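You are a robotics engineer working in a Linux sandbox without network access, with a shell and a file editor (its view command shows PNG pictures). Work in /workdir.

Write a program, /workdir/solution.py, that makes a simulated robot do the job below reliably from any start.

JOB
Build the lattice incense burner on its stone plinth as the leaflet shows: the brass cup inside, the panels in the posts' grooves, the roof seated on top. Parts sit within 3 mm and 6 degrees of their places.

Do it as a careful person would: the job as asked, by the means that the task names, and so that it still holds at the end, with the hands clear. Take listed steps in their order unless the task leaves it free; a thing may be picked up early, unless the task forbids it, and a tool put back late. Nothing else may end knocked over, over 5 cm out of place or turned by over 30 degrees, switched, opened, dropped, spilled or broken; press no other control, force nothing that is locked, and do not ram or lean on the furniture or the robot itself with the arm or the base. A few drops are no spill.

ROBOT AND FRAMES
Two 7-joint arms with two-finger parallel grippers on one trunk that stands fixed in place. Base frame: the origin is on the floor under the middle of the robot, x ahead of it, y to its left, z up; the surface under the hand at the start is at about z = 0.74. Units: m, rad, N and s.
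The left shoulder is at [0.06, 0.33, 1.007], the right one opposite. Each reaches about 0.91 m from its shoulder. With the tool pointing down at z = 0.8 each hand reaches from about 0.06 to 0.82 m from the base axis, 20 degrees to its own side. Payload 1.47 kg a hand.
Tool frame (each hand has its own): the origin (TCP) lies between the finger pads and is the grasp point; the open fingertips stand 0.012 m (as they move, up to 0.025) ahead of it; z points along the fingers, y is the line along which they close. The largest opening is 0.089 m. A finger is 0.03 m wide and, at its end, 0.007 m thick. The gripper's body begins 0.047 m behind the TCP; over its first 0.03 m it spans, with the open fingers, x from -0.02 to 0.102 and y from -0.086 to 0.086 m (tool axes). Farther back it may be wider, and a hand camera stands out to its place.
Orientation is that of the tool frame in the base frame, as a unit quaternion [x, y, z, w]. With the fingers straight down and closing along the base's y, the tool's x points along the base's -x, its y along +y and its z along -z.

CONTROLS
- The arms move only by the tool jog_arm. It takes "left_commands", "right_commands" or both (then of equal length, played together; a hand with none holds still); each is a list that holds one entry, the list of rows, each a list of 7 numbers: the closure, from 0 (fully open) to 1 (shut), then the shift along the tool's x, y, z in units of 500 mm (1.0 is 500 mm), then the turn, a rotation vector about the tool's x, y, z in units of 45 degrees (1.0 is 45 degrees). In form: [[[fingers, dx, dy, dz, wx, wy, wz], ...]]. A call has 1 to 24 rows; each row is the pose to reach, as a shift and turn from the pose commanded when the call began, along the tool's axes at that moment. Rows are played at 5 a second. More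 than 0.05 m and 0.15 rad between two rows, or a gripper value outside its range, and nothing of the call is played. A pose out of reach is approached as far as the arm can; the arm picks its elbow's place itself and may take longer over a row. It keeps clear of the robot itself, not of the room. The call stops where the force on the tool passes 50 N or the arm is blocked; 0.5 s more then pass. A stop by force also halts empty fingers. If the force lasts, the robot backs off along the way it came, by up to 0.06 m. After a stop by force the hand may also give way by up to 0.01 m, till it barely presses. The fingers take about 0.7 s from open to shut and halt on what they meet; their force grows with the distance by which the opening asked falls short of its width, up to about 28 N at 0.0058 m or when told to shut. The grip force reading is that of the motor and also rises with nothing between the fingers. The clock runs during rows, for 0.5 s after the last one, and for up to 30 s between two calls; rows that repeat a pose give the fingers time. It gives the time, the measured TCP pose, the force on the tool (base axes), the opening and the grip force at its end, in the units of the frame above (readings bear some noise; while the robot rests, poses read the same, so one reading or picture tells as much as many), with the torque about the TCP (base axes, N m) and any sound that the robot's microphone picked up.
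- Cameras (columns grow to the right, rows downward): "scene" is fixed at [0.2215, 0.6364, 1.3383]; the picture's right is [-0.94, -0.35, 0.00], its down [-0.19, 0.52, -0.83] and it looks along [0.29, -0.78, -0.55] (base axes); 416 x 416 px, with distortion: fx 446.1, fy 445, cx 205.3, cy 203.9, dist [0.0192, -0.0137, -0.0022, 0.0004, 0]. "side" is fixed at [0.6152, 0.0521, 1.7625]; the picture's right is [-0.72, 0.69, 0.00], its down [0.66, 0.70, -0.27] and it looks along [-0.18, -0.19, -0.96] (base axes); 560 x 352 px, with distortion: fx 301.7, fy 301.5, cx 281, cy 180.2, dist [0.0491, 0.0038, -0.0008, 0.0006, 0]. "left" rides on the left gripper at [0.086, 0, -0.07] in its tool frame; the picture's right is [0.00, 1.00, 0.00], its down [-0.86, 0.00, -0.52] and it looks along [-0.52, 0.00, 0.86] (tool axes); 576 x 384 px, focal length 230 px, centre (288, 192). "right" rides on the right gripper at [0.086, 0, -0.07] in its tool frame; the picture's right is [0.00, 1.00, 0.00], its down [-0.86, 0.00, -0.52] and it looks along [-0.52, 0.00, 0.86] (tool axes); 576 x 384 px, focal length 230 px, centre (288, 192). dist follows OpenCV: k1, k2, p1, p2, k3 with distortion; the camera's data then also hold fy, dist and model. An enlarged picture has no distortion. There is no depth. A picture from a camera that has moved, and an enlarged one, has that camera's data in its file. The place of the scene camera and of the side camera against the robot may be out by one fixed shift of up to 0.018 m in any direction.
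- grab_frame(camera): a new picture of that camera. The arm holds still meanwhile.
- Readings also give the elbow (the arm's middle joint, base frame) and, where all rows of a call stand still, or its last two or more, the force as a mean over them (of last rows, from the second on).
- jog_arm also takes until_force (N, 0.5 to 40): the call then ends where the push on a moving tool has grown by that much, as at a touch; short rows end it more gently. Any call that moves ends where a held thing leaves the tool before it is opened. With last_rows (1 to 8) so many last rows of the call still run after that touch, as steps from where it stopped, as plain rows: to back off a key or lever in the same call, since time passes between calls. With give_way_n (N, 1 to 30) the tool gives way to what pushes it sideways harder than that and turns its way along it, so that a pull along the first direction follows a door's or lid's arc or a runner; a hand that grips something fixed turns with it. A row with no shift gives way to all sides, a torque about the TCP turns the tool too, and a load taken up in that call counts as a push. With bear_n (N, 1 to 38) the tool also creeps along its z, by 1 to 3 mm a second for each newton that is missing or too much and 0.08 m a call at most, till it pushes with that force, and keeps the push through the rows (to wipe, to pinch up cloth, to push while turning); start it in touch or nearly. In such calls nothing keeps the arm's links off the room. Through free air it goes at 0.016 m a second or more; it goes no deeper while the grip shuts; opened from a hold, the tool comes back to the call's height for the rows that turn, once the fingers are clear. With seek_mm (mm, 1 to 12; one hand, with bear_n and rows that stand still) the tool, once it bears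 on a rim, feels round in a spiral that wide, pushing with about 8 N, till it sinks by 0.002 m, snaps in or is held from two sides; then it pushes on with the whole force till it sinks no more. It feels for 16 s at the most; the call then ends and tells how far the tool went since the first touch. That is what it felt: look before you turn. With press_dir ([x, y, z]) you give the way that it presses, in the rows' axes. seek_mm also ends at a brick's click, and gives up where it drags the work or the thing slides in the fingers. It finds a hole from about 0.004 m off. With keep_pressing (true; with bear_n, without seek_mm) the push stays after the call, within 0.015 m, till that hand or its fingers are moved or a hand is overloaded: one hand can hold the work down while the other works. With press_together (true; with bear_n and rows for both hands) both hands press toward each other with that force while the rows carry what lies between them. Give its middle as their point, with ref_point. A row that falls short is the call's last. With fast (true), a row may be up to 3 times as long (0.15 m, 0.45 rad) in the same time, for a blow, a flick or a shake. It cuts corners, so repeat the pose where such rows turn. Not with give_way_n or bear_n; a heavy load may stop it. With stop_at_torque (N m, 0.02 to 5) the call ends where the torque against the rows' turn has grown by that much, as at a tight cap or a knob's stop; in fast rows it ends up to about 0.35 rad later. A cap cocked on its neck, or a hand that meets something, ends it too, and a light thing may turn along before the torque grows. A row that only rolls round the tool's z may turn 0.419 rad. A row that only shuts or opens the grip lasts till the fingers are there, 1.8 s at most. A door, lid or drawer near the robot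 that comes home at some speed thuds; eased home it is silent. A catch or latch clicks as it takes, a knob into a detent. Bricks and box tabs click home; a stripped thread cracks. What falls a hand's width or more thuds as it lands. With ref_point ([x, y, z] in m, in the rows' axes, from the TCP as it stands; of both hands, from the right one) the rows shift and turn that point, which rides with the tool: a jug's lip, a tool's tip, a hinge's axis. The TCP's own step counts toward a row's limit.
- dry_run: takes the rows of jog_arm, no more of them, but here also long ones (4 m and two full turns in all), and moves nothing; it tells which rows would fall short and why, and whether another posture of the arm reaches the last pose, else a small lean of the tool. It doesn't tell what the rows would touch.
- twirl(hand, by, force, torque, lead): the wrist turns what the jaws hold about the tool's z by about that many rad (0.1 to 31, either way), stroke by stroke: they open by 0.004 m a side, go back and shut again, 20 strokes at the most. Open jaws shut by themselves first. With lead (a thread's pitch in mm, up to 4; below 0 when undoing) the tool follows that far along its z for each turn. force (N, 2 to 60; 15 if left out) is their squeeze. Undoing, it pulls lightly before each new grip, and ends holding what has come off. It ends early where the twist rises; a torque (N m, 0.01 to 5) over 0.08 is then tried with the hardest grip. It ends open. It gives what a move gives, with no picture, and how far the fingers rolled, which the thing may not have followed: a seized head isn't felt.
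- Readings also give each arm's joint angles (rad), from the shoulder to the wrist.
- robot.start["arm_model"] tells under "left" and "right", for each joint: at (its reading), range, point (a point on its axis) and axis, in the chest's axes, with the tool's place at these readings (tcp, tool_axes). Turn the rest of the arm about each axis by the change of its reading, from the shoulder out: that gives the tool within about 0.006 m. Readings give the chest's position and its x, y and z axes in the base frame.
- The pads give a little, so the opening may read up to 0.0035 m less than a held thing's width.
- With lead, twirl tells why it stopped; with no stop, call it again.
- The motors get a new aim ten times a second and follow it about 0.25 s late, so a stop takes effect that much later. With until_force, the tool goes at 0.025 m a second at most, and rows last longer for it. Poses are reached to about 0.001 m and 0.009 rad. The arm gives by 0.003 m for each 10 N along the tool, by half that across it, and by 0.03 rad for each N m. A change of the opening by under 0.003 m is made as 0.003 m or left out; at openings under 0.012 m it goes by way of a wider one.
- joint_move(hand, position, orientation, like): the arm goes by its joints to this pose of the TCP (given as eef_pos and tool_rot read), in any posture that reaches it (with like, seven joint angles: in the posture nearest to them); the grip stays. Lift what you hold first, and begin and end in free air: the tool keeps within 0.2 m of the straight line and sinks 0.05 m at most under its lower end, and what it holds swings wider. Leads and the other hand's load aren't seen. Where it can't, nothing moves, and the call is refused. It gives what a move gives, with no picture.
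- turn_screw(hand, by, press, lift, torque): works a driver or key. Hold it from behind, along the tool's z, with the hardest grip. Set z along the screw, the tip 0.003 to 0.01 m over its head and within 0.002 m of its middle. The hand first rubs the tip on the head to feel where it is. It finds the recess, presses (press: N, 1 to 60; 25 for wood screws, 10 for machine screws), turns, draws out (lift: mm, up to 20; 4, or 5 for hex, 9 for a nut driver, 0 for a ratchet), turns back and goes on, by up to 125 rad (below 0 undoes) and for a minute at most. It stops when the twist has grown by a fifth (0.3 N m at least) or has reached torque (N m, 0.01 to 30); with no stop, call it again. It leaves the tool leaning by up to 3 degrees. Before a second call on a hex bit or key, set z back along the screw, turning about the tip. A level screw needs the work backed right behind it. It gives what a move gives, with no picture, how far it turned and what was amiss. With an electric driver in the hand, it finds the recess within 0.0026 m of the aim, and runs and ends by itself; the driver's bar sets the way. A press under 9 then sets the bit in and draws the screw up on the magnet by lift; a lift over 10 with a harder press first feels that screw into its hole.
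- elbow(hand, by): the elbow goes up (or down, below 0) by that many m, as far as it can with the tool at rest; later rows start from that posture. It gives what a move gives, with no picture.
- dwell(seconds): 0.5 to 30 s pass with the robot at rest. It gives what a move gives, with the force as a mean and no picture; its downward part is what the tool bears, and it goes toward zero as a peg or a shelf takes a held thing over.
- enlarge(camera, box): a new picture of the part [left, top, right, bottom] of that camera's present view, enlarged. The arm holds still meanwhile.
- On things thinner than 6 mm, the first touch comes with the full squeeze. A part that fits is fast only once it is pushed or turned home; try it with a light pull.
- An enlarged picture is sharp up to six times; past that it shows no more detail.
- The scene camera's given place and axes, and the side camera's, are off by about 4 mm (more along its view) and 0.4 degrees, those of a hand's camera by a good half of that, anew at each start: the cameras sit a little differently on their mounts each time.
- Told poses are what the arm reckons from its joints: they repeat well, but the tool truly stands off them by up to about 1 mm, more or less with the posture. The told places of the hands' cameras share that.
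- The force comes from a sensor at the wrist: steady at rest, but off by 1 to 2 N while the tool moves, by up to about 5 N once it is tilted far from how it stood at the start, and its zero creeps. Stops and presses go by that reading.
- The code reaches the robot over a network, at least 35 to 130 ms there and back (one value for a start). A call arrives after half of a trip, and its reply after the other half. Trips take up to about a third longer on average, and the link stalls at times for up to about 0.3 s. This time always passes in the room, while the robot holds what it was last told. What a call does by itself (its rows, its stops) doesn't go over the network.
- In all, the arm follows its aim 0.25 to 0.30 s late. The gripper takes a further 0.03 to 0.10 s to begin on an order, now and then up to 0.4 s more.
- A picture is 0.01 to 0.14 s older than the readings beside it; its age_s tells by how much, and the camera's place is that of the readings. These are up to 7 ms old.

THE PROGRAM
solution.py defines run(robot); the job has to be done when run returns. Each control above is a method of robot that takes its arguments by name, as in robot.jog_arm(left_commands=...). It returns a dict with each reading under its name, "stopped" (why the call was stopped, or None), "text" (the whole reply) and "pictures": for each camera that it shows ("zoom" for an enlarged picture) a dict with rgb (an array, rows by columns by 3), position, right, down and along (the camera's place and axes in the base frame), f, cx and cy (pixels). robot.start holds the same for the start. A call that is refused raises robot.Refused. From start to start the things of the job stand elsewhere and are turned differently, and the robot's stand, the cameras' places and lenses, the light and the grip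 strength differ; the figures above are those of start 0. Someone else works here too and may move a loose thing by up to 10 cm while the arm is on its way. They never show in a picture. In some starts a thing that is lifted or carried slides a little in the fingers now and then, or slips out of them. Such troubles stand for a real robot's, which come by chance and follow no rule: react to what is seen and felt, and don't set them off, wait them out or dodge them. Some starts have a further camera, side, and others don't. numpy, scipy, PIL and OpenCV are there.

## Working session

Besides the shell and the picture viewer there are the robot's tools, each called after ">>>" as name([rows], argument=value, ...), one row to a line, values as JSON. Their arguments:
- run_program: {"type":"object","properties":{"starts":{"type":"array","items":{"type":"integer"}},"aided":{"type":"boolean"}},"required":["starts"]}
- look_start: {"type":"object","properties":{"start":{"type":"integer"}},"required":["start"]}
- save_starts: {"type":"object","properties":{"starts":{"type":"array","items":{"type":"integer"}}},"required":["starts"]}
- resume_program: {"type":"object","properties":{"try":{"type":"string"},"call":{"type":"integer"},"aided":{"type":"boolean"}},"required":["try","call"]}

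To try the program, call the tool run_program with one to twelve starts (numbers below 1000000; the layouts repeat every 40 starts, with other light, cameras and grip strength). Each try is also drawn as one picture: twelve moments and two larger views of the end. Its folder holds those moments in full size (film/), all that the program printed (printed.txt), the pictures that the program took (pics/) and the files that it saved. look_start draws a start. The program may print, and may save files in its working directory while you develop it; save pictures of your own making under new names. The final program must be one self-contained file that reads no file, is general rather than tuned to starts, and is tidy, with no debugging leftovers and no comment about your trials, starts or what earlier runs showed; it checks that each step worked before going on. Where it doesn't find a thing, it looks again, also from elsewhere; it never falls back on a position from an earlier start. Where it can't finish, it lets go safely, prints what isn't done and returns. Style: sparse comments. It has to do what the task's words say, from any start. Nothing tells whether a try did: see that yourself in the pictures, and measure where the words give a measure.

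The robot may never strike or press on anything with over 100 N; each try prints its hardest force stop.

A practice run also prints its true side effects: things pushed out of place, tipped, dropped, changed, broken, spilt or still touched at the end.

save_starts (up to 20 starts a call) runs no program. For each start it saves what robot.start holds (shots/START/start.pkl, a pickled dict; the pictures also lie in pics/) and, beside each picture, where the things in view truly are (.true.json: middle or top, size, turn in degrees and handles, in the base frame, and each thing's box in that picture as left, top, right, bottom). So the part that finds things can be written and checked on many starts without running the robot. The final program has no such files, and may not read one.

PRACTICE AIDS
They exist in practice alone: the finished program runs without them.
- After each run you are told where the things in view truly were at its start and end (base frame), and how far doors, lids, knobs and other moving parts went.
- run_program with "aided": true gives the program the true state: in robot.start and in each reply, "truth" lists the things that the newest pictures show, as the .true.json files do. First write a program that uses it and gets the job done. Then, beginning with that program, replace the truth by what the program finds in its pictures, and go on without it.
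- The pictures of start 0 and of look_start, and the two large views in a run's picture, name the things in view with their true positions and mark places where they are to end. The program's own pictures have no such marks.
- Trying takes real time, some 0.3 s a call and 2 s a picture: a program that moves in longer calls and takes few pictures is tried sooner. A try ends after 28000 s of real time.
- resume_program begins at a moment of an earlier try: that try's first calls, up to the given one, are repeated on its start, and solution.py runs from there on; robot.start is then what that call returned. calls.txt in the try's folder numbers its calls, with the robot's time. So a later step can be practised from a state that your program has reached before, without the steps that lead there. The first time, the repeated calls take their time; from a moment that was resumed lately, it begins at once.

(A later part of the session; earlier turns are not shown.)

View /workdir/pics/m.png

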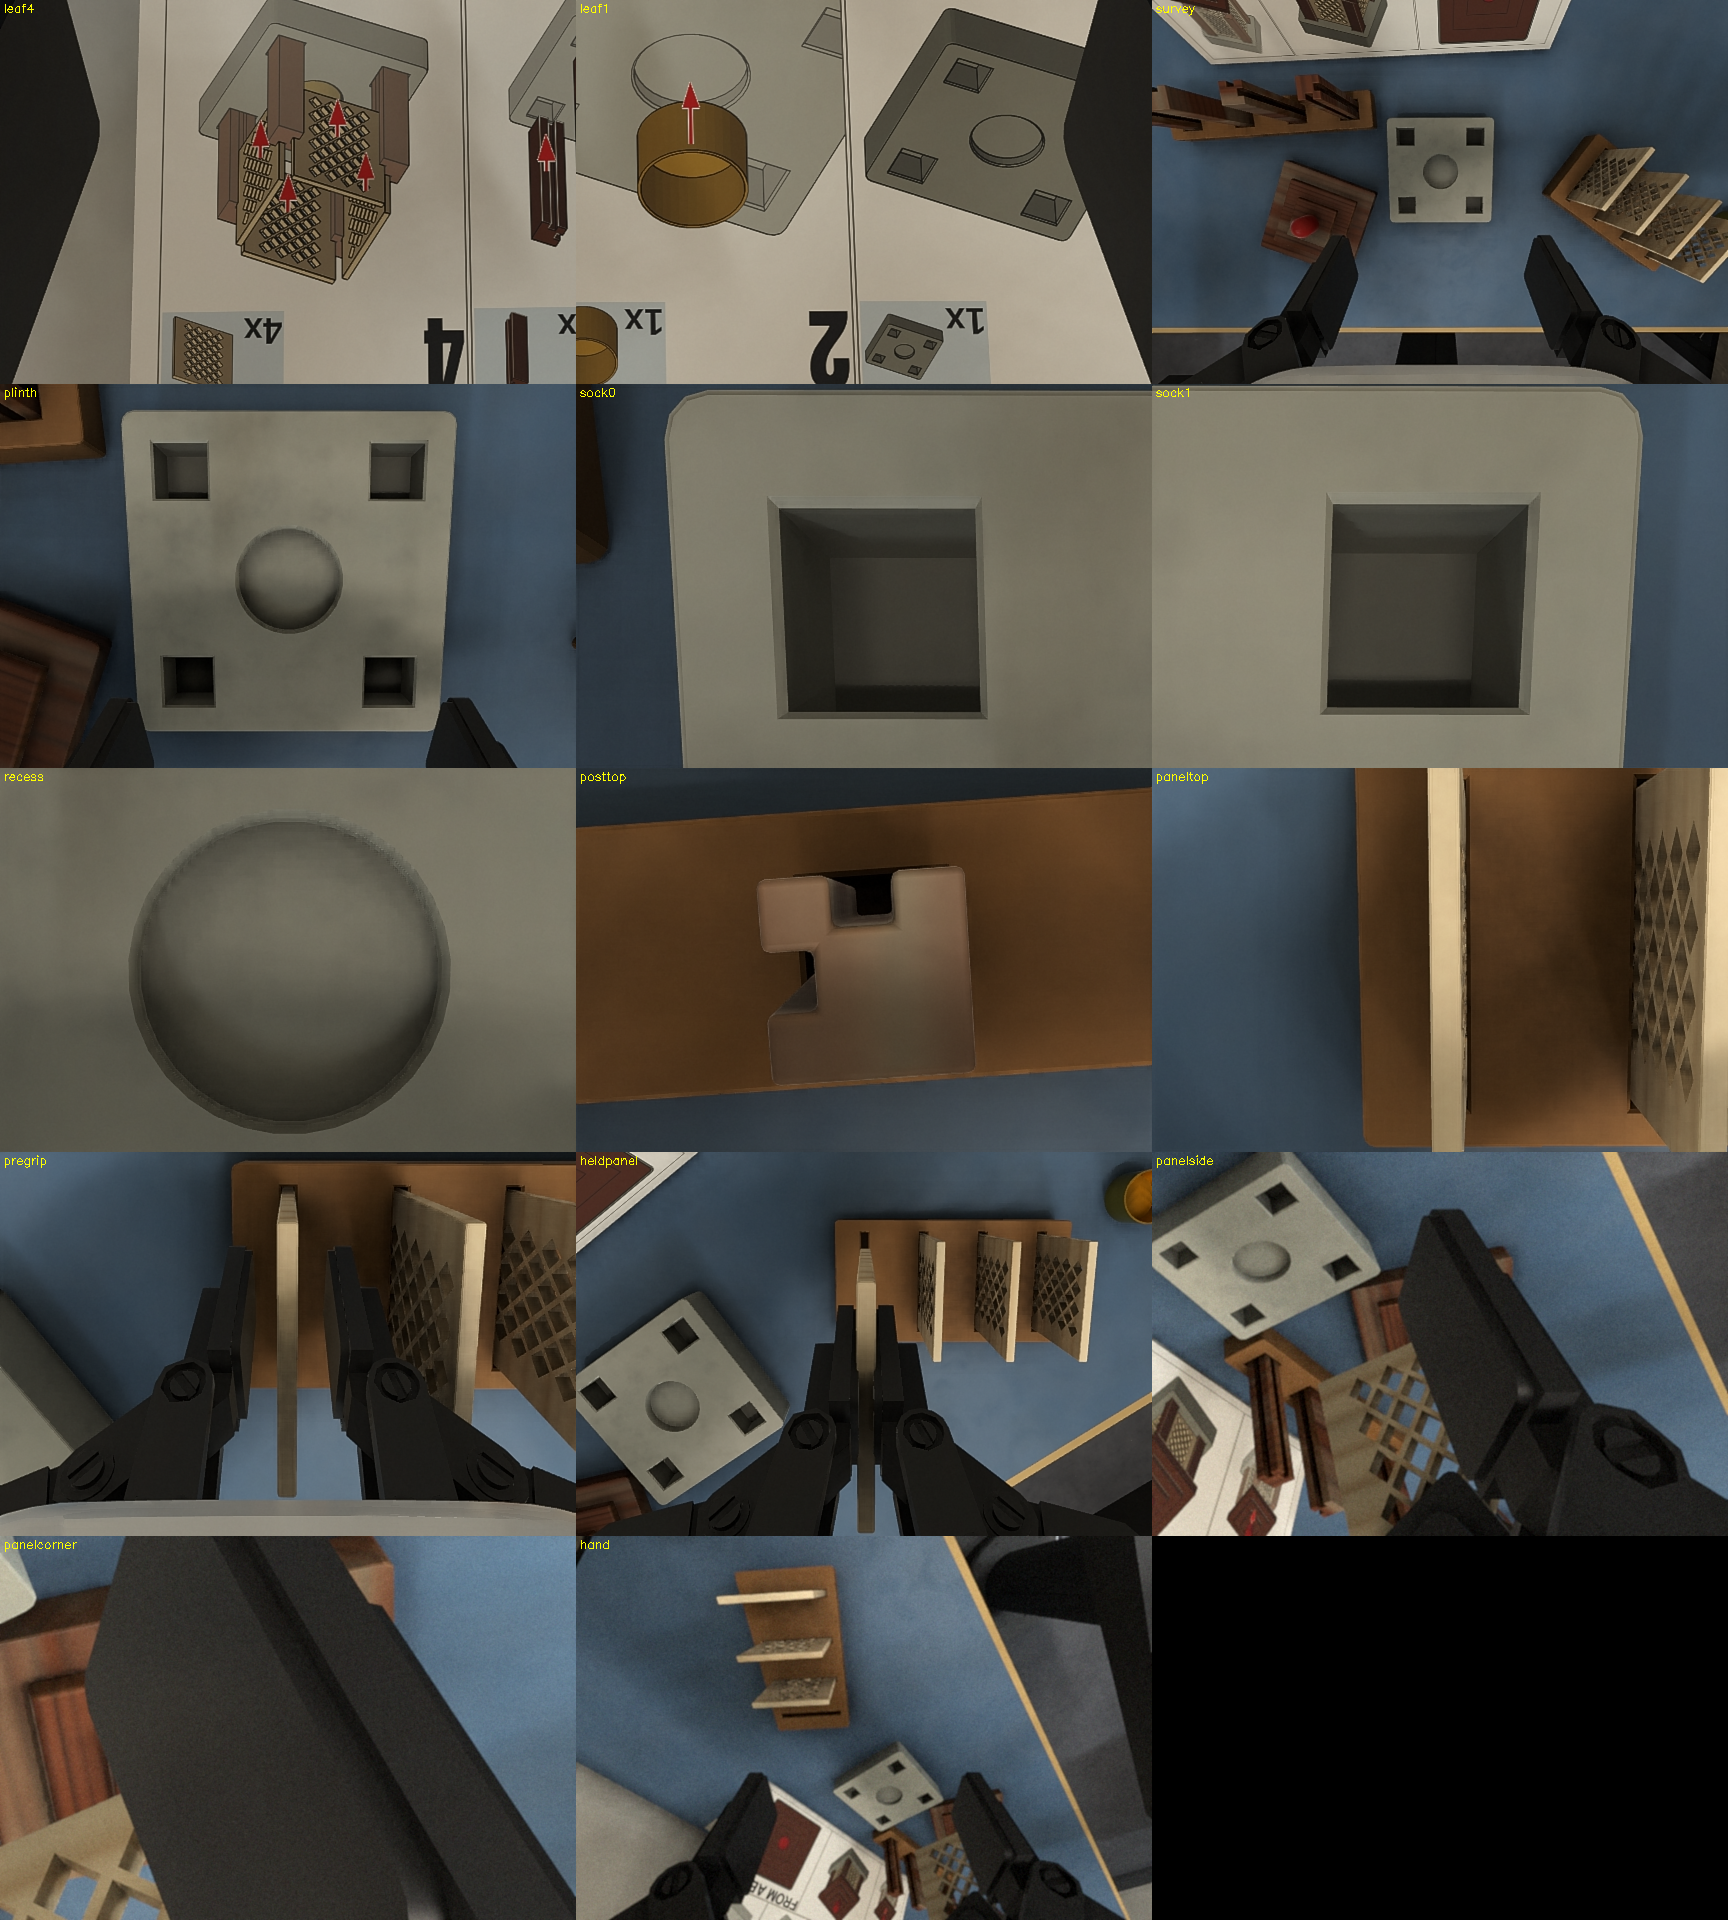

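```bash
cd /workdir; cat > dev/base.py <<'E'
import numpy as np, cv2, pickle
from scipy.spatial.transform import Rotation as Rot
np.set_printoptions(precision=4, suppress=True, linewidth=200)
PI = np.pi
def down(yaw, tilt=0.0):
    return Rot.from_euler('ZY', [yaw, tilt]).as_matrix() @ np.diag([-1.0, 1.0, -1.0])
CAM_P = np.array([0.086, 0, -0.07])
CAM_R = np.array([[0, 1, 0], [-0.8557, 0, -0.5175], [-0.5175, 0, 0.8557]]).T
SH = {'left': np.array([0.06, 0.33, 1.007]), 'right': np.array([0.06, -0.33, 1.007])}
class Arm:
    def __init__(s, robot, side):
        s.robot, s.side = robot, side
        s.grip = 0.0
        s.read(robot.start)
        s.h = 0.0 if (s.q[6] < 0) == (side == 'left') else 2 * PI
        s.t = 0.0
        s.cp, s.cR = s.p, s.R
    def read(s, r):
        s.r = r
        s.p = np.array(r[s.side + '_eef_pos'], float)
        s.R = Rot.from_quat(r[s.side + '_tool_rot']).as_matrix()
        s.q = np.array(r[s.side + '_joint angles'])
        s.f = np.array(r[s.side + '_force'])
        s.opening = r[s.side + '_opening']
        return r
    def move(s, p, h=None, t=None, grip=None, step=0.045, hold=0, **kw):
        p = np.array(p, float)
        h = s.h if h is None else h; t = s.t if t is None else t
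        if grip is not None: s.grip = grip
        n = max(1, int(np.ceil(max(np.linalg.norm(p - s.cp) / step, np.hypot(h - s.h, t - s.t) / 0.13))))
        way = [(s.cp + (p - s.cp) * k / n, down(s.h + (h - s.h) * k / n, s.t + (t - s.t) * k / n)) for k in range(1, n + 1)]
        way += [way[-1]] * hold
        s.h, s.t = h, t
        for i in range(0, len(way), 24):
            part = way[i:i + 24]
            rows = [[s.grip, *(s.cR.T @ (P - s.cp) / 0.5), *(Rot.from_matrix(s.cR.T @ R).as_rotvec() / (PI / 4))] for P, R in part]
            if len(part) > 22:
                pass
            r = s.read(s.robot.jog_arm(**{s.side + '_commands': [[list(map(float, x)) for x in rows]]}, **kw))
            s.cp, s.cR = part[-1]
            if r['stopped'] or np.linalg.norm(s.p - s.cp) > 0.004:
                print('short', s.side, r['stopped'], s.p, s.cp, r['text'][:200].replace('\n', ' '))
                s.cp, s.cR = s.p, s.R
                return r
        return r
    def shot(s, P=None, size=None):
        if P is None:
            r = s.robot.grab_frame(camera=s.side); pic = r['pictures'][s.side]
        else:
            d = (np.array(P) - s.p - s.R @ CAM_P) @ s.R @ CAM_R
            u, v = 288 + 229.9 * d[0] / d[2], 192 + 229.9 * d[1] / d[2]
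            h = min(191, max(32, size / 2 * 229.9 / d[2]))
            u = np.clip(u, 1.5 * h, 576 - 1.5 * h); v = np.clip(v, h, 384 - h)
            r = s.robot.enlarge(camera=s.side, box=[int(u - 1.5 * h), int(v - h), int(u + 1.5 * h), int(v + h)])
            pic = r['pictures']['zoom']
        pic.update(tcp=s.p, R=s.R, opening=s.opening, side=s.side, q=s.q, truth=r.get('truth'))
        return pic
    def say(s, n=''):
        print(n, s.side, s.r['stopped'], 'err mm', (s.p - s.cp) * 1e3, 'mrad', Rot.from_matrix(s.R @ s.cR.T).as_rotvec() * 1e3, 'q', s.q, 'f', s.f, s.opening)
def save(name, pic):
    pickle.dump(pic, open(name + '.pkl', 'wb'))
    cv2.imwrite(name + '.png', pic['rgb'][:, :, ::-1])
def stretch(side, p, h, t):
    z = down(h, t)[:, 2]
    d = np.array(p) - 0.247 * z - SH[side]
    a = d @ z
    return np.hypot(a, np.linalg.norm(d - a * z) - 0.076)
E
cat > dev/e3.py <<'E'
def run(robot):
    A = {n: Arm(robot, n) for n in SH}
    out = dict(survey=[], calib=[])
    for n, sg in (('left', 1), ('right', -1)):
        a = A[n]
        a.move([0.42, sg * 0.45, 1.07], PI, 0.2); a.say('park')
    for n, sg, ys in (('left', 1, (0.42, 0.25, 0.08)), ('right', -1, (-0.38, -0.21, -0.04))):
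        a = A[n]
        for y in ys:
            a.move([0.56, y, 1.05], PI, 0.2); a.say('survey')
            out['survey'].append(a.shot())
        a.move([0.42, sg * 0.45, 1.07], PI, 0.2)
    T = [t for p in out['survey'] for t in (p['truth']['things'] if isinstance(p['truth'], dict) else p['truth'])]
    C = np.array([t['centre'] for t in T if t['name'] == 'stone plinth'][0]); C[2] = 0.768
    for n, sg in (('left', 1), ('right', -1)):
        a = A[n]
        az = np.arctan2(*(C - SH[n])[1::-1])
        for dh, t, dist, back in ((0, 0.5, 0.14, 0.03), (1.0, 0.25, 0.15, 0.03), (-1.0, 0.25, 0.15, 0.03), (0, 0.1, 0.14, 0.05), (0, 0.4, 0.26, 0.06), (0.5, 0.5, 0.14, 0.02), (-0.5, 0.5, 0.14, 0.02)):
            h = az + PI + dh
            R = down(h, t)
            p = C - R @ [back, 0, dist]
            if stretch(n, p, h, t) > 0.635:
                print('skip', n, dh, t, stretch(n, p, h, t)); continue
            a.move(p, h, t); a.say('calib %.3f' % stretch(n, p, h, t))
            out['calib'].append(a.shot(C, 0.17))
            if dh == 0 and t == 0.5:
                out['calib'][-1]['full'] = a.shot()
                out['calib'][-1]['tips'] = [a.shot(a.p + a.R @ [0, s * 0.047, 0], 0.04) for s in (-1, 1)]
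        a.move([0.42, sg * 0.45, 1.07], PI, 0.2)
    pickle.dump(out, open('data.pkl', 'wb'))
E
cat > dev/e4.py <<'E'
def run(robot):
    a = Arm(robot, 'left')
    a.move([0.54, 0.0, 0.95], PI, 0.3); a.say('go')
    a.move(a.cp); a.say('same')
    a.move(a.cp, hold=3); a.say('same')
    for k in range(3):
        a.move(a.cp + [0.0003, 0, 0]); a.say('+x.3')
    for k in range(4):
        a.move(a.cp - [0.0003, 0, 0]); a.say('-x.3')
    for k in range(3):
        a.move(a.cp + [0, 0.0003, 0]); a.say('+y.3')
    for k in range(4):
        a.move(a.cp - [0, 0.0003, 0]); a.say('-y.3')
    for k in range(6):
        a.move(a.cp - [0, 0, 0.003]); a.say('-z3')
    for k in range(3):
        a.move(a.cp - [0, 0, 0.02]); a.say('-z20')
    for k in range(3):
        a.move(a.cp + [0, 0, 0.02]); a.say('+z20')
    for k in range(3):
        a.move(a.cp, a.h + 0.004); a.say('h+4')
    for k in range(3):
        a.move(a.cp, a.h - 0.004); a.say('h-4')
    for k in range(3):
        a.move(a.cp, t=a.t + 0.004); a.say('t+4')
    for k in range(3):
        a.move(a.cp - [0, 0, 0.01], until_force=4); a.say('uf')
    print(a.r['text'])
E
cat dev/base.py dev/e4.py > solution.py
```

```text
(no output)
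```

>>> run_program(starts=[0])

```text
start 0: the program ran to its end; ended at 39 s after 42 calls; force stops 0; side effects: none; picture: runs/006_start0/film.png
truly, at the start (base frame, m): brass ash cup middle [0.465, -0.431, 0.752], turned 90.0 degrees; grooved post middle [0.603, 0.266, 0.797], turned -86.0 degrees; grooved post middle [0.607, 0.201, 0.797], turned 4.0 degrees; grooved post middle [0.611, 0.136, 0.797], turned -86.0 degrees; grooved post middle [0.615, 0.071, 0.797], turned -176.0 degrees; lattice panel middle [0.535, -0.221, 0.787], turned -35.0 degrees; lattice panel middle [0.509, -0.257, 0.787], turned -35.0 degrees; lattice panel middle [0.484, -0.293, 0.787], turned -35.0 degrees; lattice panel middle [0.459, -0.329, 0.787], turned -35.0 degrees; stepped roof middle [0.475, 0.125, 0.769], turned -111.0 degrees; panel holder middle [0.497, -0.275, 0.753], turned -125.0 degrees; stone plinth middle [0.54, -0.04, 0.754], turned -90.0 degrees; post holder middle [0.609, 0.169, 0.75], turned -86.0 degrees; leaflet middle [0.777, 0.039, 0.873], turned -88.0 degrees
truly, at the end (base frame, m): brass ash cup middle [0.465, -0.431, 0.752], turned 90.0 degrees; grooved post middle [0.603, 0.266, 0.797], turned -86.0 degrees; grooved post middle [0.607, 0.201, 0.797], turned 4.0 degrees; grooved post middle [0.611, 0.136, 0.797], turned -86.0 degrees; grooved post middle [0.615, 0.071, 0.797], turned -176.0 degrees; lattice panel middle [0.535, -0.221, 0.787], turned -35.0 degrees; lattice panel middle [0.509, -0.257, 0.787], turned -35.0 degrees; lattice panel middle [0.484, -0.293, 0.787], turned -35.0 degrees; lattice panel middle [0.459, -0.329, 0.787], turned -35.0 degrees; stepped roof middle [0.475, 0.125, 0.769], turned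 -111.0 degrees; stone plinth middle [0.54, -0.04, 0.754], turned -90.0 degrees; post holder middle [0.609, 0.169, 0.75], turned -86.0 degrees; leaflet middle [0.777, 0.039, 0.873], turned -88.0 degrees; panel holder middle [0.497, -0.275, 0.753], turned -125.0 degrees
[ 3.0596 -1.0363  2.5283] q [ 0.538  0.251  0.129  1.908 -0.318  0.771  0.869] f [ 0.  -0.1 -0.3] 0.0888
h+4 left None err mm [-0.1 -0.4 -0.4] mrad [ 3.0616 -1.0301 -1.4717] q [ 0.538  0.251  0.129  1.908 -0.318  0.771  0.869] f [ 0.  -0.2 -0.2] 0.0888
h+4 left None err mm [-0.1 -0.3 -0.3] mrad [ 3.0637 -1.024  -5.4717] q [ 0.538  0.251  0.129  1.908 -0.318  0.771  0.869] f [ 0.  -0.1 -0.1] 0.0888
h-4 left None err mm [-0.1 -0.3 -0.3] mrad [ 3.0616 -1.0301 -1.4717] q [ 0.538  0.251  0.129  1.908 -0.318  0.771  0.869] f [ 0.1 -0.2  0. ] 0.0888
h-4 left None err mm [-0.1 -0.3 -0.3] mrad [ 3.0596 -1.0363  2.5283] q [ 0.538  0.251  0.129  1.908 -0.318  0.771  0.869] f [-0.1 -0.1 -0.1] 0.0888
h-4 left None err mm [-0.  -0.2 -0.4] mrad [ 4.2526 -1.0424 -1.3794] q [ 0.534  0.251  0.131  1.909 -0.316  0.768  0.859] f [ 0.3 -0.3  0. ] 0.0888
t+4 left None err mm [-0.1 -0.3 -0.3] mrad [ 4.2554  2.9576 -1.3709] q [ 0.536  0.251  0.131  1.909 -0.316  0.768  0.859] f [ 0.3 -0.4 -0.1] 0.0888
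t+4 left None err mm [-0.1 -0.3 -0.4] mrad [ 4.2581  6.9576 -1.3623] q [ 0.536  0.251  0.131  1.909 -0.316  0.768  0.859] f [ 0.4 -0.5  0.1] 0.0888
t+4 left None err mm [-0.2 -0.3 -0.2] mrad [-1.6643 -3.1785 -2.2855] q [ 0.536  0.244  0.129  1.923 -0.325  0.749  0.867] f [ 0.4 -0.3  0.3] 0.0888
uf left None err mm [-0.4 -0.1 -0.1] mrad [-1.6646 -1.2038 -2.2859] q [ 0.538  0.257  0.126  1.934 -0.333  0.726  0.878] f [ 0.3 -0.3  0.2] 0.0888
uf left None err mm [-0.   0.1  0.2] mrad [-1.6646 -1.2038 -2.2859] q [ 0.539  0.271  0.122  1.946 -0.344  0.703  0.888] f [ 0.1 -0.3  0.3] 0.0888
uf left None err mm [-0.2 -0.3 -0.4] mrad [-1.6646 -1.2038 -2.2859] q [ 0.541  0.286  0.119  1.955 -0.354  0.679  0.899] f [ 0.3 -0.6  0.2] 0.0888
time: 39.2
left_eef_pos: [0.5395, -0.0006, 0.9016]
left_tool_rot: [0.988, -0.001, 0.156, 0.001]
left_force: [0.3, -0.6, 0.2]
left_moment: [0.1, 0.03, 0.02]
left_opening: 0.0888
left_grip_force: 0.1
left_joint angles: [0.541, 0.286, 0.119, 1.955, -0.354, 0.679, 0.899]
left_elbow: [0.1709, 0.2561, 1.2733]
right_eef_pos: [0.4367, -0.2767, 1.04]
right_tool_rot: [-0.001, 1.0, -0.001, 0.0]
right_force: [-0.4, -0.1, -0.1]
right_moment: [0.02, -0.06, 0.0]
right_opening: 0.0888
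right_grip_force: 0.0
right_joint angles: [1.546, -0.833, -0.984, 2.117, -0.665, 1.573, -2.388]
right_elbow: [0.099, -0.528, 1.2259]
left joints allow a turn about the tool's z of: [4.189, -2.269]
chest position: [0.0, -0.0, 1.007]
chest axes: [[1.0, 0.0, 0.0], [0.0, 1.0, 0.0], [0.0, 0.0, 1.0]]
```

```bash
cd /workdir; cut -c1-95 runs/006_start0/printed.txt | head -42; cat dev/base.py dev/e3.py > solution.py
```

```text
go left None err mm [0.2 0.6 0. ] mrad [ 4.2526 -1.0424 -1.3794] q [ 0.534  0.229  0.133  1.885
same left None err mm [-0.1  0.6  0. ] mrad [ 4.2526 -1.0424 -1.3794] q [ 0.534  0.229  0.133  
same left None err mm [-0.1  0.6  0. ] mrad [ 4.2526 -1.0424 -1.3794] q [ 0.534  0.229  0.133  
+x.3 left None err mm [-0.4  0.5  0. ] mrad [ 4.2526 -1.0424 -1.3794] q [ 0.534  0.229  0.133  
+x.3 left None err mm [-0.6 -0.8 -0.1] mrad [ 4.2526 -1.0424 -1.3794] q [ 0.534  0.232  0.134  
+x.3 left None err mm [ 0.2 -0.2 -0.2] mrad [ 4.2526 -1.0424 -1.3794] q [ 0.532  0.234  0.133  
-x.3 left None err mm [ 0.4 -0.3 -0.2] mrad [ 4.2526 -1.0424 -1.3794] q [ 0.534  0.234  0.133  
-x.3 left None err mm [-0.2 -0.7 -0.2] mrad [ 4.2526 -1.0424 -1.3794] q [ 0.534  0.232  0.134  
-x.3 left None err mm [ 0.2 -0.6 -0.2] mrad [ 4.2526 -1.0424 -1.3794] q [ 0.534  0.232  0.134  
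-x.3 left None err mm [ 0.5 -0.6 -0.2] mrad [ 4.2526 -1.0424 -1.3794] q [ 0.534  0.232  0.134  
+y.3 left None err mm [ 0.1  0.1 -0.2] mrad [ 4.2526 -1.0424 -1.3794] q [ 0.532  0.229  0.133  
+y.3 left None err mm [-0.  -0.3 -0.1] mrad [ 4.2526 -1.0424 -1.3794] q [ 0.534  0.229  0.133  
+y.3 left None err mm [-0.  -0.6 -0.1] mrad [ 4.2526 -1.0424 -1.3794] q [ 0.534  0.229  0.133  
-y.3 left None err mm [-0.  -0.3 -0.1] mrad [ 4.2526 -1.0424 -1.3794] q [ 0.534  0.229  0.133  
-y.3 left None err mm [-0.  -0.  -0.2] mrad [ 4.2526 -1.0424 -1.3794] q [ 0.534  0.229  0.133  
-y.3 left None err mm [-0.   0.3 -0.1] mrad [ 4.2526 -1.0424 -1.3794] q [ 0.534  0.229  0.133  
-y.3 left None err mm [-0.5 -0.7 -0.2] mrad [ 4.2526 -1.0424 -1.3794] q [ 0.536  0.23   0.134  
-z3 left None err mm [-0.5 -0.7 -0.3] mrad [ 4.2526 -1.0424 -1.3794] q [ 0.536  0.234  0.134  1
-z3 left None err mm [-0.6 -0.7 -0.5] mrad [ 4.2526 -1.0424 -1.3794] q [ 0.536  0.237  0.133  1
-z3 left None err mm [-0.5  0.1 -0.5] mrad [ 4.2526 -1.0424 -1.3794] q [ 0.536  0.239  0.133  1
-z3 left None err mm [-0.4  0.1 -0.5] mrad [ 4.2526 -1.0424 -1.3794] q [ 0.536  0.243  0.131  1
-z3 left None err mm [-0.5  0.3  0.1] mrad [ 4.2526 -1.0424 -1.3794] q [ 0.536  0.246  0.131  1
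-z3 left None err mm [-0.5 -0.2  0.1] mrad [ 4.2526 -1.0424 -1.3794] q [ 0.536  0.25   0.129  1
-z20 left None err mm [-0.4 -0.   0.5] mrad [ 4.2562 -3.3209 -1.3805] q [ 0.538  0.274  0.124  
-z20 left None err mm [-0.4 -0.6  0.2] mrad [ 4.2526 -1.0424 -1.3794] q [ 0.543  0.305  0.115  
-z20 left None err mm [-0.6 -0.1  0. ] mrad [ 4.2526 -1.0424 -1.3794] q [ 0.548  0.337  0.106  
+z20 left None err mm [-0.1  0.2 -0.4] mrad [ 4.2526 -1.0424 -1.3794] q [ 0.541  0.305  0.117  
+z20 left None err mm [-0.1 -0.  -0.2] mrad [ 4.2526 -1.0424 -1.3794] q [ 0.538  0.276  0.124  
+z20 left None err mm [-0.6  0.3 -1. ] mrad [ 4.2526 -1.0424 -1.3794] q [ 0.534  0.25   0.131  
h+4 left None err mm [-0.1 -0.4 -0.3] mrad [ 3.0596 -1.0363  2.5283] q [ 0.538  0.251  0.129  1
h+4 left None err mm [-0.1 -0.4 -0.4] mrad [ 3.0616 -1.0301 -1.4717] q [ 0.538  0.251  0.129  1
h+4 left None err mm [-0.1 -0.3 -0.3] mrad [ 3.0637 -1.024  -5.4717] q [ 0.538  0.251  0.129  1
h-4 left None err mm [-0.1 -0.3 -0.3] mrad [ 3.0616 -1.0301 -1.4717] q [ 0.538  0.251  0.129  1
h-4 left None err mm [-0.1 -0.3 -0.3] mrad [ 3.0596 -1.0363  2.5283] q [ 0.538  0.251  0.129  1
h-4 left None err mm [-0.  -0.2 -0.4] mrad [ 4.2526 -1.0424 -1.3794] q [ 0.534  0.251  0.131  1
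t+4 left None err mm [-0.1 -0.3 -0.3] mrad [ 4.2554  2.9576 -1.3709] q [ 0.536  0.251  0.131  1
t+4 left None err mm [-0.1 -0.3 -0.4] mrad [ 4.2581  6.9576 -1.3623] q [ 0.536  0.251  0.131  1
t+4 left None err mm [-0.2 -0.3 -0.2] mrad [-1.6643 -3.1785 -2.2855] q [ 0.536  0.244  0.129  1
uf left None err mm [-0.4 -0.1 -0.1] mrad [-1.6646 -1.2038 -2.2859] q [ 0.538  0.257  0.126  1.
uf left None err mm [-0.   0.1  0.2] mrad [-1.6646 -1.2038 -2.2859] q [ 0.539  0.271  0.122  1.
uf left None err mm [-0.2 -0.3 -0.4] mrad [-1.6646 -1.2038 -2.2859] q [ 0.541  0.286  0.119  1.
time: 39.2
```

```bash
cd /workdir; cat > dev/e4.py <<'E'
def run(robot):
    a = Arm(robot, 'left')
    a.move([0.54, 0.0, 0.95], PI, 0.3)
    a.move([0.52, -0.02, 0.83], PI, 0.3)
    P = [0.582, 0.002, 0.768]
    box = None
    out = []
    def rec(n):
        r = robot.enlarge(camera='left', box=[180, 40, 276, 104]); pic = r['pictures']['zoom']
        pic.update(tcp=a.p, R=a.R, q=a.q, cp=a.cp, h=a.h, t=a.t, n=n); out.append(pic)
    rec('0')
    for n, d in (('x', [1, 0, 0]), ('y', [0, 1, 0])):
        for k in range(12):
            a.move(a.cp + np.array(d) * 0.00025 * (1 if k < 8 else -1)); rec(n)
    for k in range(8):
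        a.move(a.cp, a.h + 0.003); rec('h')
    for k in range(8):
        a.move(a.cp, t=a.t + 0.003); rec('t')
    pickle.dump(out, open('data.pkl', 'wb'))
E
cat dev/base.py dev/e4.py > solution.py
```

```text
(no output)
```

>>> run_program(starts=[0])

```text
start 0: the program ran to its end; ended at 42 s after 84 calls; force stops 0; side effects: none; picture: runs/007_start0/film.png
truly, at the start (base frame, m): brass ash cup middle [0.465, -0.431, 0.752], turned 90.0 degrees; grooved post middle [0.603, 0.266, 0.797], turned -86.0 degrees; grooved post middle [0.607, 0.201, 0.797], turned 4.0 degrees; grooved post middle [0.611, 0.136, 0.797], turned -86.0 degrees; grooved post middle [0.615, 0.071, 0.797], turned -176.0 degrees; lattice panel middle [0.535, -0.221, 0.787], turned -35.0 degrees; lattice panel middle [0.509, -0.257, 0.787], turned -35.0 degrees; lattice panel middle [0.484, -0.293, 0.787], turned -35.0 degrees; lattice panel middle [0.459, -0.329, 0.787], turned -35.0 degrees; stepped roof middle [0.475, 0.125, 0.769], turned -111.0 degrees; panel holder middle [0.497, -0.275, 0.753], turned -125.0 degrees; stone plinth middle [0.54, -0.04, 0.754], turned -90.0 degrees; post holder middle [0.609, 0.169, 0.75], turned -86.0 degrees; leaflet middle [0.777, 0.039, 0.873], turned -88.0 degrees
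truly, at the end (base frame, m): brass ash cup middle [0.465, -0.431, 0.752], turned 90.0 degrees; grooved post middle [0.603, 0.266, 0.797], turned -86.0 degrees; grooved post middle [0.607, 0.201, 0.797], turned 4.0 degrees; grooved post middle [0.611, 0.136, 0.797], turned -86.0 degrees; grooved post middle [0.615, 0.071, 0.797], turned -176.0 degrees; lattice panel middle [0.535, -0.221, 0.787], turned -35.0 degrees; lattice panel middle [0.509, -0.257, 0.787], turned -35.0 degrees; lattice panel middle [0.484, -0.293, 0.787], turned -35.0 degrees; lattice panel middle [0.459, -0.329, 0.787], turned -35.0 degrees; stepped roof middle [0.475, 0.125, 0.769], turned -111.0 degrees; stone plinth middle [0.54, -0.04, 0.754], turned -90.0 degrees; post holder middle [0.609, 0.169, 0.75], turned -86.0 degrees; leaflet middle [0.777, 0.039, 0.873], turned -88.0 degrees; panel holder middle [0.497, -0.275, 0.753], turned -125.0 degrees
```

```bash
cd /workdir; cat > dev/a4.py <<'E'
import sys; sys.path.insert(0,'dev')
from base import *
D=pickle.load(open(sys.argv[1]+'/data.pkl','rb'))
def ortho(p):
    xs=np.arange(-0.016,0.016,0.0001)
    X,Y=np.meshgrid(0.582+xs,0.002+xs)
    d=np.stack([X,Y,X*0+0.768],-1)-p['position']
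    z=d@p['along']; u=p['cx']+p['f']*(d@p['right'])/z; v=p['cy']+p['f']*(d@p['down'])/z
    return cv2.remap(p['rgb'].mean(2).astype(np.float32),u.astype(np.float32),v.astype(np.float32),cv2.INTER_LINEAR,borderMode=cv2.BORDER_REPLICATE)
o0=ortho(D[0]); R0=np.array([D[0][k] for k in('right','down','along')]).T
cv2.imwrite('pics/m.png',np.hstack([o0,ortho(D[-1])]))
for p in D:
    w=np.eye(2,3,dtype=np.float32)
    _,w=cv2.findTransformECC(o0,ortho(p),w,cv2.MOTION_TRANSLATION)
    R=np.array([p[k] for k in('right','down','along')]).T
    print(p['n'],'cmd',((p['cp']-D[0]['cp'])*1e3).round(2),'told',((p['tcp']-D[0]['tcp'])*1e3).round(1),'rot',(Rot.from_matrix(R@R0.T).as_rotvec()*1e3).round(1),'img',(w[:,2]*0.1).round(2),np.round((p['q']-D[0]['q'])*1e3).astype(int))
E
python3 dev/a4.py runs/007_start0
```

```text
0 cmd [0. 0. 0.] told [0. 0. 0.] rot [ 0. -0. -0.] img [-0.  0.] [0 0 0 0 0 0 0][ WARN:0@0.172] global loadsave.cpp:1063 imwrite_ Unsupported depth image for selected encoder is fallbacked to CV_8U.
Traceback (most recent call last):
  File "/workdir/dev/a4.py", line 14, in <module>
    _,w=cv2.findTransformECC(o0,ortho(p),w,cv2.MOTION_TRANSLATION)
        ~~~~~~~~~~~~~~~~~~~~^^^^^^^^^^^^^^^^^^^^^^^^^^^^^^^^^^^^^^
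cv2.error: OpenCV(4.12.0) /io/opencv/modules/video/src/ecc.cpp:574: error: (-7:Iterations do not converge) NaN encountered. in function 'findTransformECC'
```

```bash
cd /workdir; python3 - <<'E'
import sys; sys.path.insert(0,'dev')
from base import *
D=pickle.load(open('runs/007_start0/data.pkl','rb'))
p=D[0]
d=np.array([[.582,.002,.768],[.582,-.082,.768],[.54,-.04,.768]])-p['position']; z=d@p['along']
print(p['cx']+p['f']*(d@p['right'])/z,p['cy']+p['f']*(d@p['down'])/z)
cv2.imwrite('pics/m.png',cv2.resize(p['rgb'][:,:,::-1],None,fx=.5,fy=.5))
E
```

```text
[ 445.5685 1220.122   821.2659] [559.1474 558.5781 933.3878]
```

View /workdir/pics/m.png

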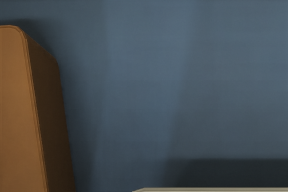

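```bash
cd /workdir; sed -i 's/box=\[180, 40, 276, 104\]/box=[206, 101, 302, 165]/' dev/e4.py; cat dev/base.py dev/e4.py > solution.py
```

```text
(no output)
```

>>> run_program(starts=[0])

```text
start 0: the program ran to its end; ended at 42 s after 84 calls; force stops 0; side effects: none; picture: runs/008_start0/film.png
truly, at the start (base frame, m): brass ash cup middle [0.465, -0.431, 0.752], turned 90.0 degrees; grooved post middle [0.603, 0.266, 0.797], turned -86.0 degrees; grooved post middle [0.607, 0.201, 0.797], turned 4.0 degrees; grooved post middle [0.611, 0.136, 0.797], turned -86.0 degrees; grooved post middle [0.615, 0.071, 0.797], turned -176.0 degrees; lattice panel middle [0.535, -0.221, 0.787], turned -35.0 degrees; lattice panel middle [0.509, -0.257, 0.787], turned -35.0 degrees; lattice panel middle [0.484, -0.293, 0.787], turned -35.0 degrees; lattice panel middle [0.459, -0.329, 0.787], turned -35.0 degrees; stepped roof middle [0.475, 0.125, 0.769], turned -111.0 degrees; panel holder middle [0.497, -0.275, 0.753], turned -125.0 degrees; stone plinth middle [0.54, -0.04, 0.754], turned -90.0 degrees; post holder middle [0.609, 0.169, 0.75], turned -86.0 degrees; leaflet middle [0.777, 0.039, 0.873], turned -88.0 degrees
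truly, at the end (base frame, m): brass ash cup middle [0.465, -0.431, 0.752], turned 90.0 degrees; grooved post middle [0.603, 0.266, 0.797], turned -86.0 degrees; grooved post middle [0.607, 0.201, 0.797], turned 4.0 degrees; grooved post middle [0.611, 0.136, 0.797], turned -86.0 degrees; grooved post middle [0.615, 0.071, 0.797], turned -176.0 degrees; lattice panel middle [0.535, -0.221, 0.787], turned -35.0 degrees; lattice panel middle [0.509, -0.257, 0.787], turned -35.0 degrees; lattice panel middle [0.484, -0.293, 0.787], turned -35.0 degrees; lattice panel middle [0.459, -0.329, 0.787], turned -35.0 degrees; stepped roof middle [0.475, 0.125, 0.769], turned -111.0 degrees; stone plinth middle [0.54, -0.04, 0.754], turned -90.0 degrees; post holder middle [0.609, 0.169, 0.75], turned -86.0 degrees; leaflet middle [0.777, 0.039, 0.873], turned -88.0 degrees; panel holder middle [0.497, -0.275, 0.753], turned -125.0 degrees
```

```bash
cd /workdir; python3 dev/a4.py runs/008_start0
```

```text
0 cmd [0. 0. 0.] told [0. 0. 0.] rot [ 0. -0. -0.] img [-0.  0.] [0 0 0 0 0 0 0]
x cmd [0.25 0.   0.  ] told [-0.1  0.3 -0.6] rot [-0.8  0.1 -0.8] img [ 0.07 -0.14] [ 0  0  0  4  0 -1  0]
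x cmd [0.5 0.  0. ] told [-0.1  0.3 -0.5] rot [-0.8  0.1 -0.7] img [ 0.11 -0.1 ] [ 0  0  0  4  0 -1  0]
x cmd [0.75 0.   0.  ] told [ 1.1  0.  -0.6] rot [-0.5 -0.1 -0.3] img [ 0.26 -0.08] [-2  3  0 -3  2  0 -3]
x cmd [1. 0. 0.] told [ 1.   0.  -0.7] rot [-0.6 -0.2 -0.3] img [ 0.25 -0.1 ] [-2  3  0 -3  2  0 -1]
x cmd [1.25 0.   0.  ] told [ 1.   0.  -0.6] rot [-0.6 -0.2 -0.3] img [ 0.34 -0.07] [-2  3  0 -3  2  0 -1]
x cmd [1.5 0.  0. ] told [ 1.   0.  -0.7] rot [-0.6 -0.2 -0.3] img [ 0.33 -0.11] [-2  3  0 -3  2  0 -1]
x cmd [1.75 0.   0.  ] told [ 1.   0.  -0.7] rot [-0.6 -0.2 -0.3] img [ 0.34 -0.08] [-2  3  0 -3  2  0 -1]
x cmd [2. 0. 0.] told [ 2.2  0.5 -0.3] rot [-0.5  0.2 -0.5] img [ 0.16 -0.01] [-4  5  0 -5  2  0 -5]
x cmd [1.75 0.   0.  ] told [ 2.   0.4 -0.4] rot [-0.4  0.2 -0.7] img [ 0.23 -0.05] [-4  5  0 -5  2  0 -5]
x cmd [1.5 0.  0. ] told [ 0.9 -0.1 -0.6] rot [-0.6  0.  -0.5] img [ 0.06 -0.04] [-2  3  0 -1  2  0 -1]
x cmd [1.25 0.   0.  ] told [ 1.1 -0.1 -0.6] rot [-0.7  0.  -0.4] img [ 0.03 -0.01] [-2  3  0 -3  2  0 -1]
x cmd [1. 0. 0.] told [ 1.1  0.  -0.6] rot [-0.7  0.  -0.4] img [ 0.02 -0.04] [-2  3  0 -3  2  0 -1]
y cmd [1.   0.25 0.  ] told [ 0.5  0.9 -0.6] rot [-0.5 -0.2 -0.4] img [0.11 0.08] [-2  2  0  2  2 -1 -3]
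y cmd [1.  0.5 0. ] told [ 0.5  0.8 -0.6] rot [-0.5 -0.1 -0.5] img [0.09 0.03] [-2  2  0  2  2 -1 -3]
y cmd [1.   0.75 0.  ] told [ 0.5  0.9 -0.6] rot [-0.5 -0.1 -0.5] img [0.1  0.11] [-2  2  0  2  2 -1 -3]
y cmd [1. 1. 0.] told [ 0.5  0.8 -0.6] rot [-0.5 -0.1 -0.5] img [0.02 0.04] [-2  2  0  2  2 -1 -3]
y cmd [1.   1.25 0.  ] told [ 0.4  1.9 -0.5] rot [-0.5 -0.2 -0.2] img [ 0.1 -0. ] [-4 -2  0  6  2 -3 -3]
y cmd [1.  1.5 0. ] told [ 0.3  1.8 -0.5] rot [-0.4  0.  -0.3] img [0.11 0.02] [-4 -2  0  6  2 -3 -3]
y cmd [1.   1.75 0.  ] told [ 1.3  2.2 -0.5] rot [-0.8  0.2 -0.2] img [0.   0.09] [-5  0  0  4  2 -3 -5]
y cmd [1. 2. 0.] told [ 1.1  2.1 -0.6] rot [-0.8  0.1 -0.3] img [0.03 0.08] [-4  0  0  4  2 -3 -5]
y cmd [1.   1.75 0.  ] told [ 1.2  2.1 -0.5] rot [-0.8  0.1 -0.3] img [0.01 0.1 ] [-4  0  0  4  2 -3 -5]
y cmd [1.  1.5 0. ] told [ 1.2  2.1 -0.5] rot [-0.8  0.1 -0.3] img [0.02 0.08] [-4  0  0  4  2 -3 -5]
y cmd [1.   1.25 0.  ] told [ 1.1  2.  -0.5] rot [-0.8  0.1 -0.3] img [0.03 0.12] [-4  0  0  4  2 -3 -5]
y cmd [1. 1. 0.] told [ 0.   1.6 -0.7] rot [-0.5  0.1 -0.5] img [0.14 0.12] [-2 -2  0  6  2 -3 -3]
h cmd [1. 1. 0.] told [ 0.1  1.7 -0.6] rot [-0.5  0.2 -0.4] img [0.22 0.13] [-4 -2  0  6  2 -3 -3]
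h cmd [1. 1. 0.] told [ 0.1  1.7 -0.7] rot [-0.5  0.2 -0.4] img [0.22 0.13] [-4 -2  0  6  2 -3 -3]
h cmd [1. 1. 0.] told [ 0.1  1.7 -0.6] rot [-0.4  0.2  8.3] img [0.22 0.18] [ 0  0 -4  4  0  0  7]
h cmd [1. 1. 0.] told [ 0.1  1.7 -0.7] rot [-0.5  0.3  8.2] img [0.24 0.18] [ 0  0 -4  4  0  0  7]
h cmd [1. 1. 0.] told [ 0.1  1.6 -0.6] rot [-0.5  0.2  8.2] img [0.15 0.22] [ 0  0 -4  4  0  0  7]
h cmd [1. 1. 0.] told [ 0.1  1.7 -0.6] rot [-0.4  0.2 16.6] img [0.22 0.25] [ 3  0 -5  2  0  2 16]
h cmd [1. 1. 0.] told [ 0.1  1.7 -0.7] rot [-0.5  0.3 16.7] img [0.17 0.28] [ 3  0 -5  2  0  2 16]
h cmd [1. 1. 0.] told [ 0.1  1.6 -0.7] rot [-0.5  0.2 16.7] img [0.17 0.28] [ 3  0 -5  2  0  2 16]
t cmd [1. 1. 0.] told [ 0.1  1.6 -0.7] rot [-0.5  0.3 16.7] img [0.17 0.27] [ 3  0 -5  2  0  2 16]
t cmd [1. 1. 0.] told [ 0.1  1.6 -0.7] rot [-0.5  0.3 16.6] img [0.17 0.28] [ 3  0 -5  2  0  2 16]
t cmd [1. 1. 0.] told [ 1.3  1.4 -0.6] rot [ 2.5 -7.9 26.2] img [ 0.22 -0.03] [ 14   2 -14  -1 -12   4  39]
t cmd [1. 1. 0.] told [ 0.9  1.1 -0.7] rot [ 2.5 -7.7 25.8] img [ 0.34 -0.02] [ 14   2 -14  -1 -12   4  39]
t cmd [1. 1. 0.] told [ 1.   1.1 -0.6] rot [ 2.5 -7.7 25.7] img [0.24 0.01] [ 14   2 -14  -1 -12   4  39]
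t cmd [1. 1. 0.] told [ 0.8  1.9 -0.4] rot [  0.1 -13.4  21.3] img [0.12 0.05] [ 14  -2 -18   7 -19  -7  39]
t cmd [1. 1. 0.] told [ 0.8  1.4 -0.6] rot [  0.  -13.4  21.3] img [0.11 0.09] [ 16  -2 -16   6 -19  -7  41]
t cmd [1. 1. 0.] told [ 0.7  1.3 -0.6] rot [  2.7 -21.9  20.9] img [0.26 0.16] [ 23  -2 -23   9 -33 -10  53][ WARN:0@0.212] global loadsave.cpp:1063 imwrite_ Unsupported depth image for selected encoder is fallbacked to CV_8U.
```

```bash
cd /workdir; cat dev/base.py dev/e3.py > solution.py
```

```text
(no output)
```

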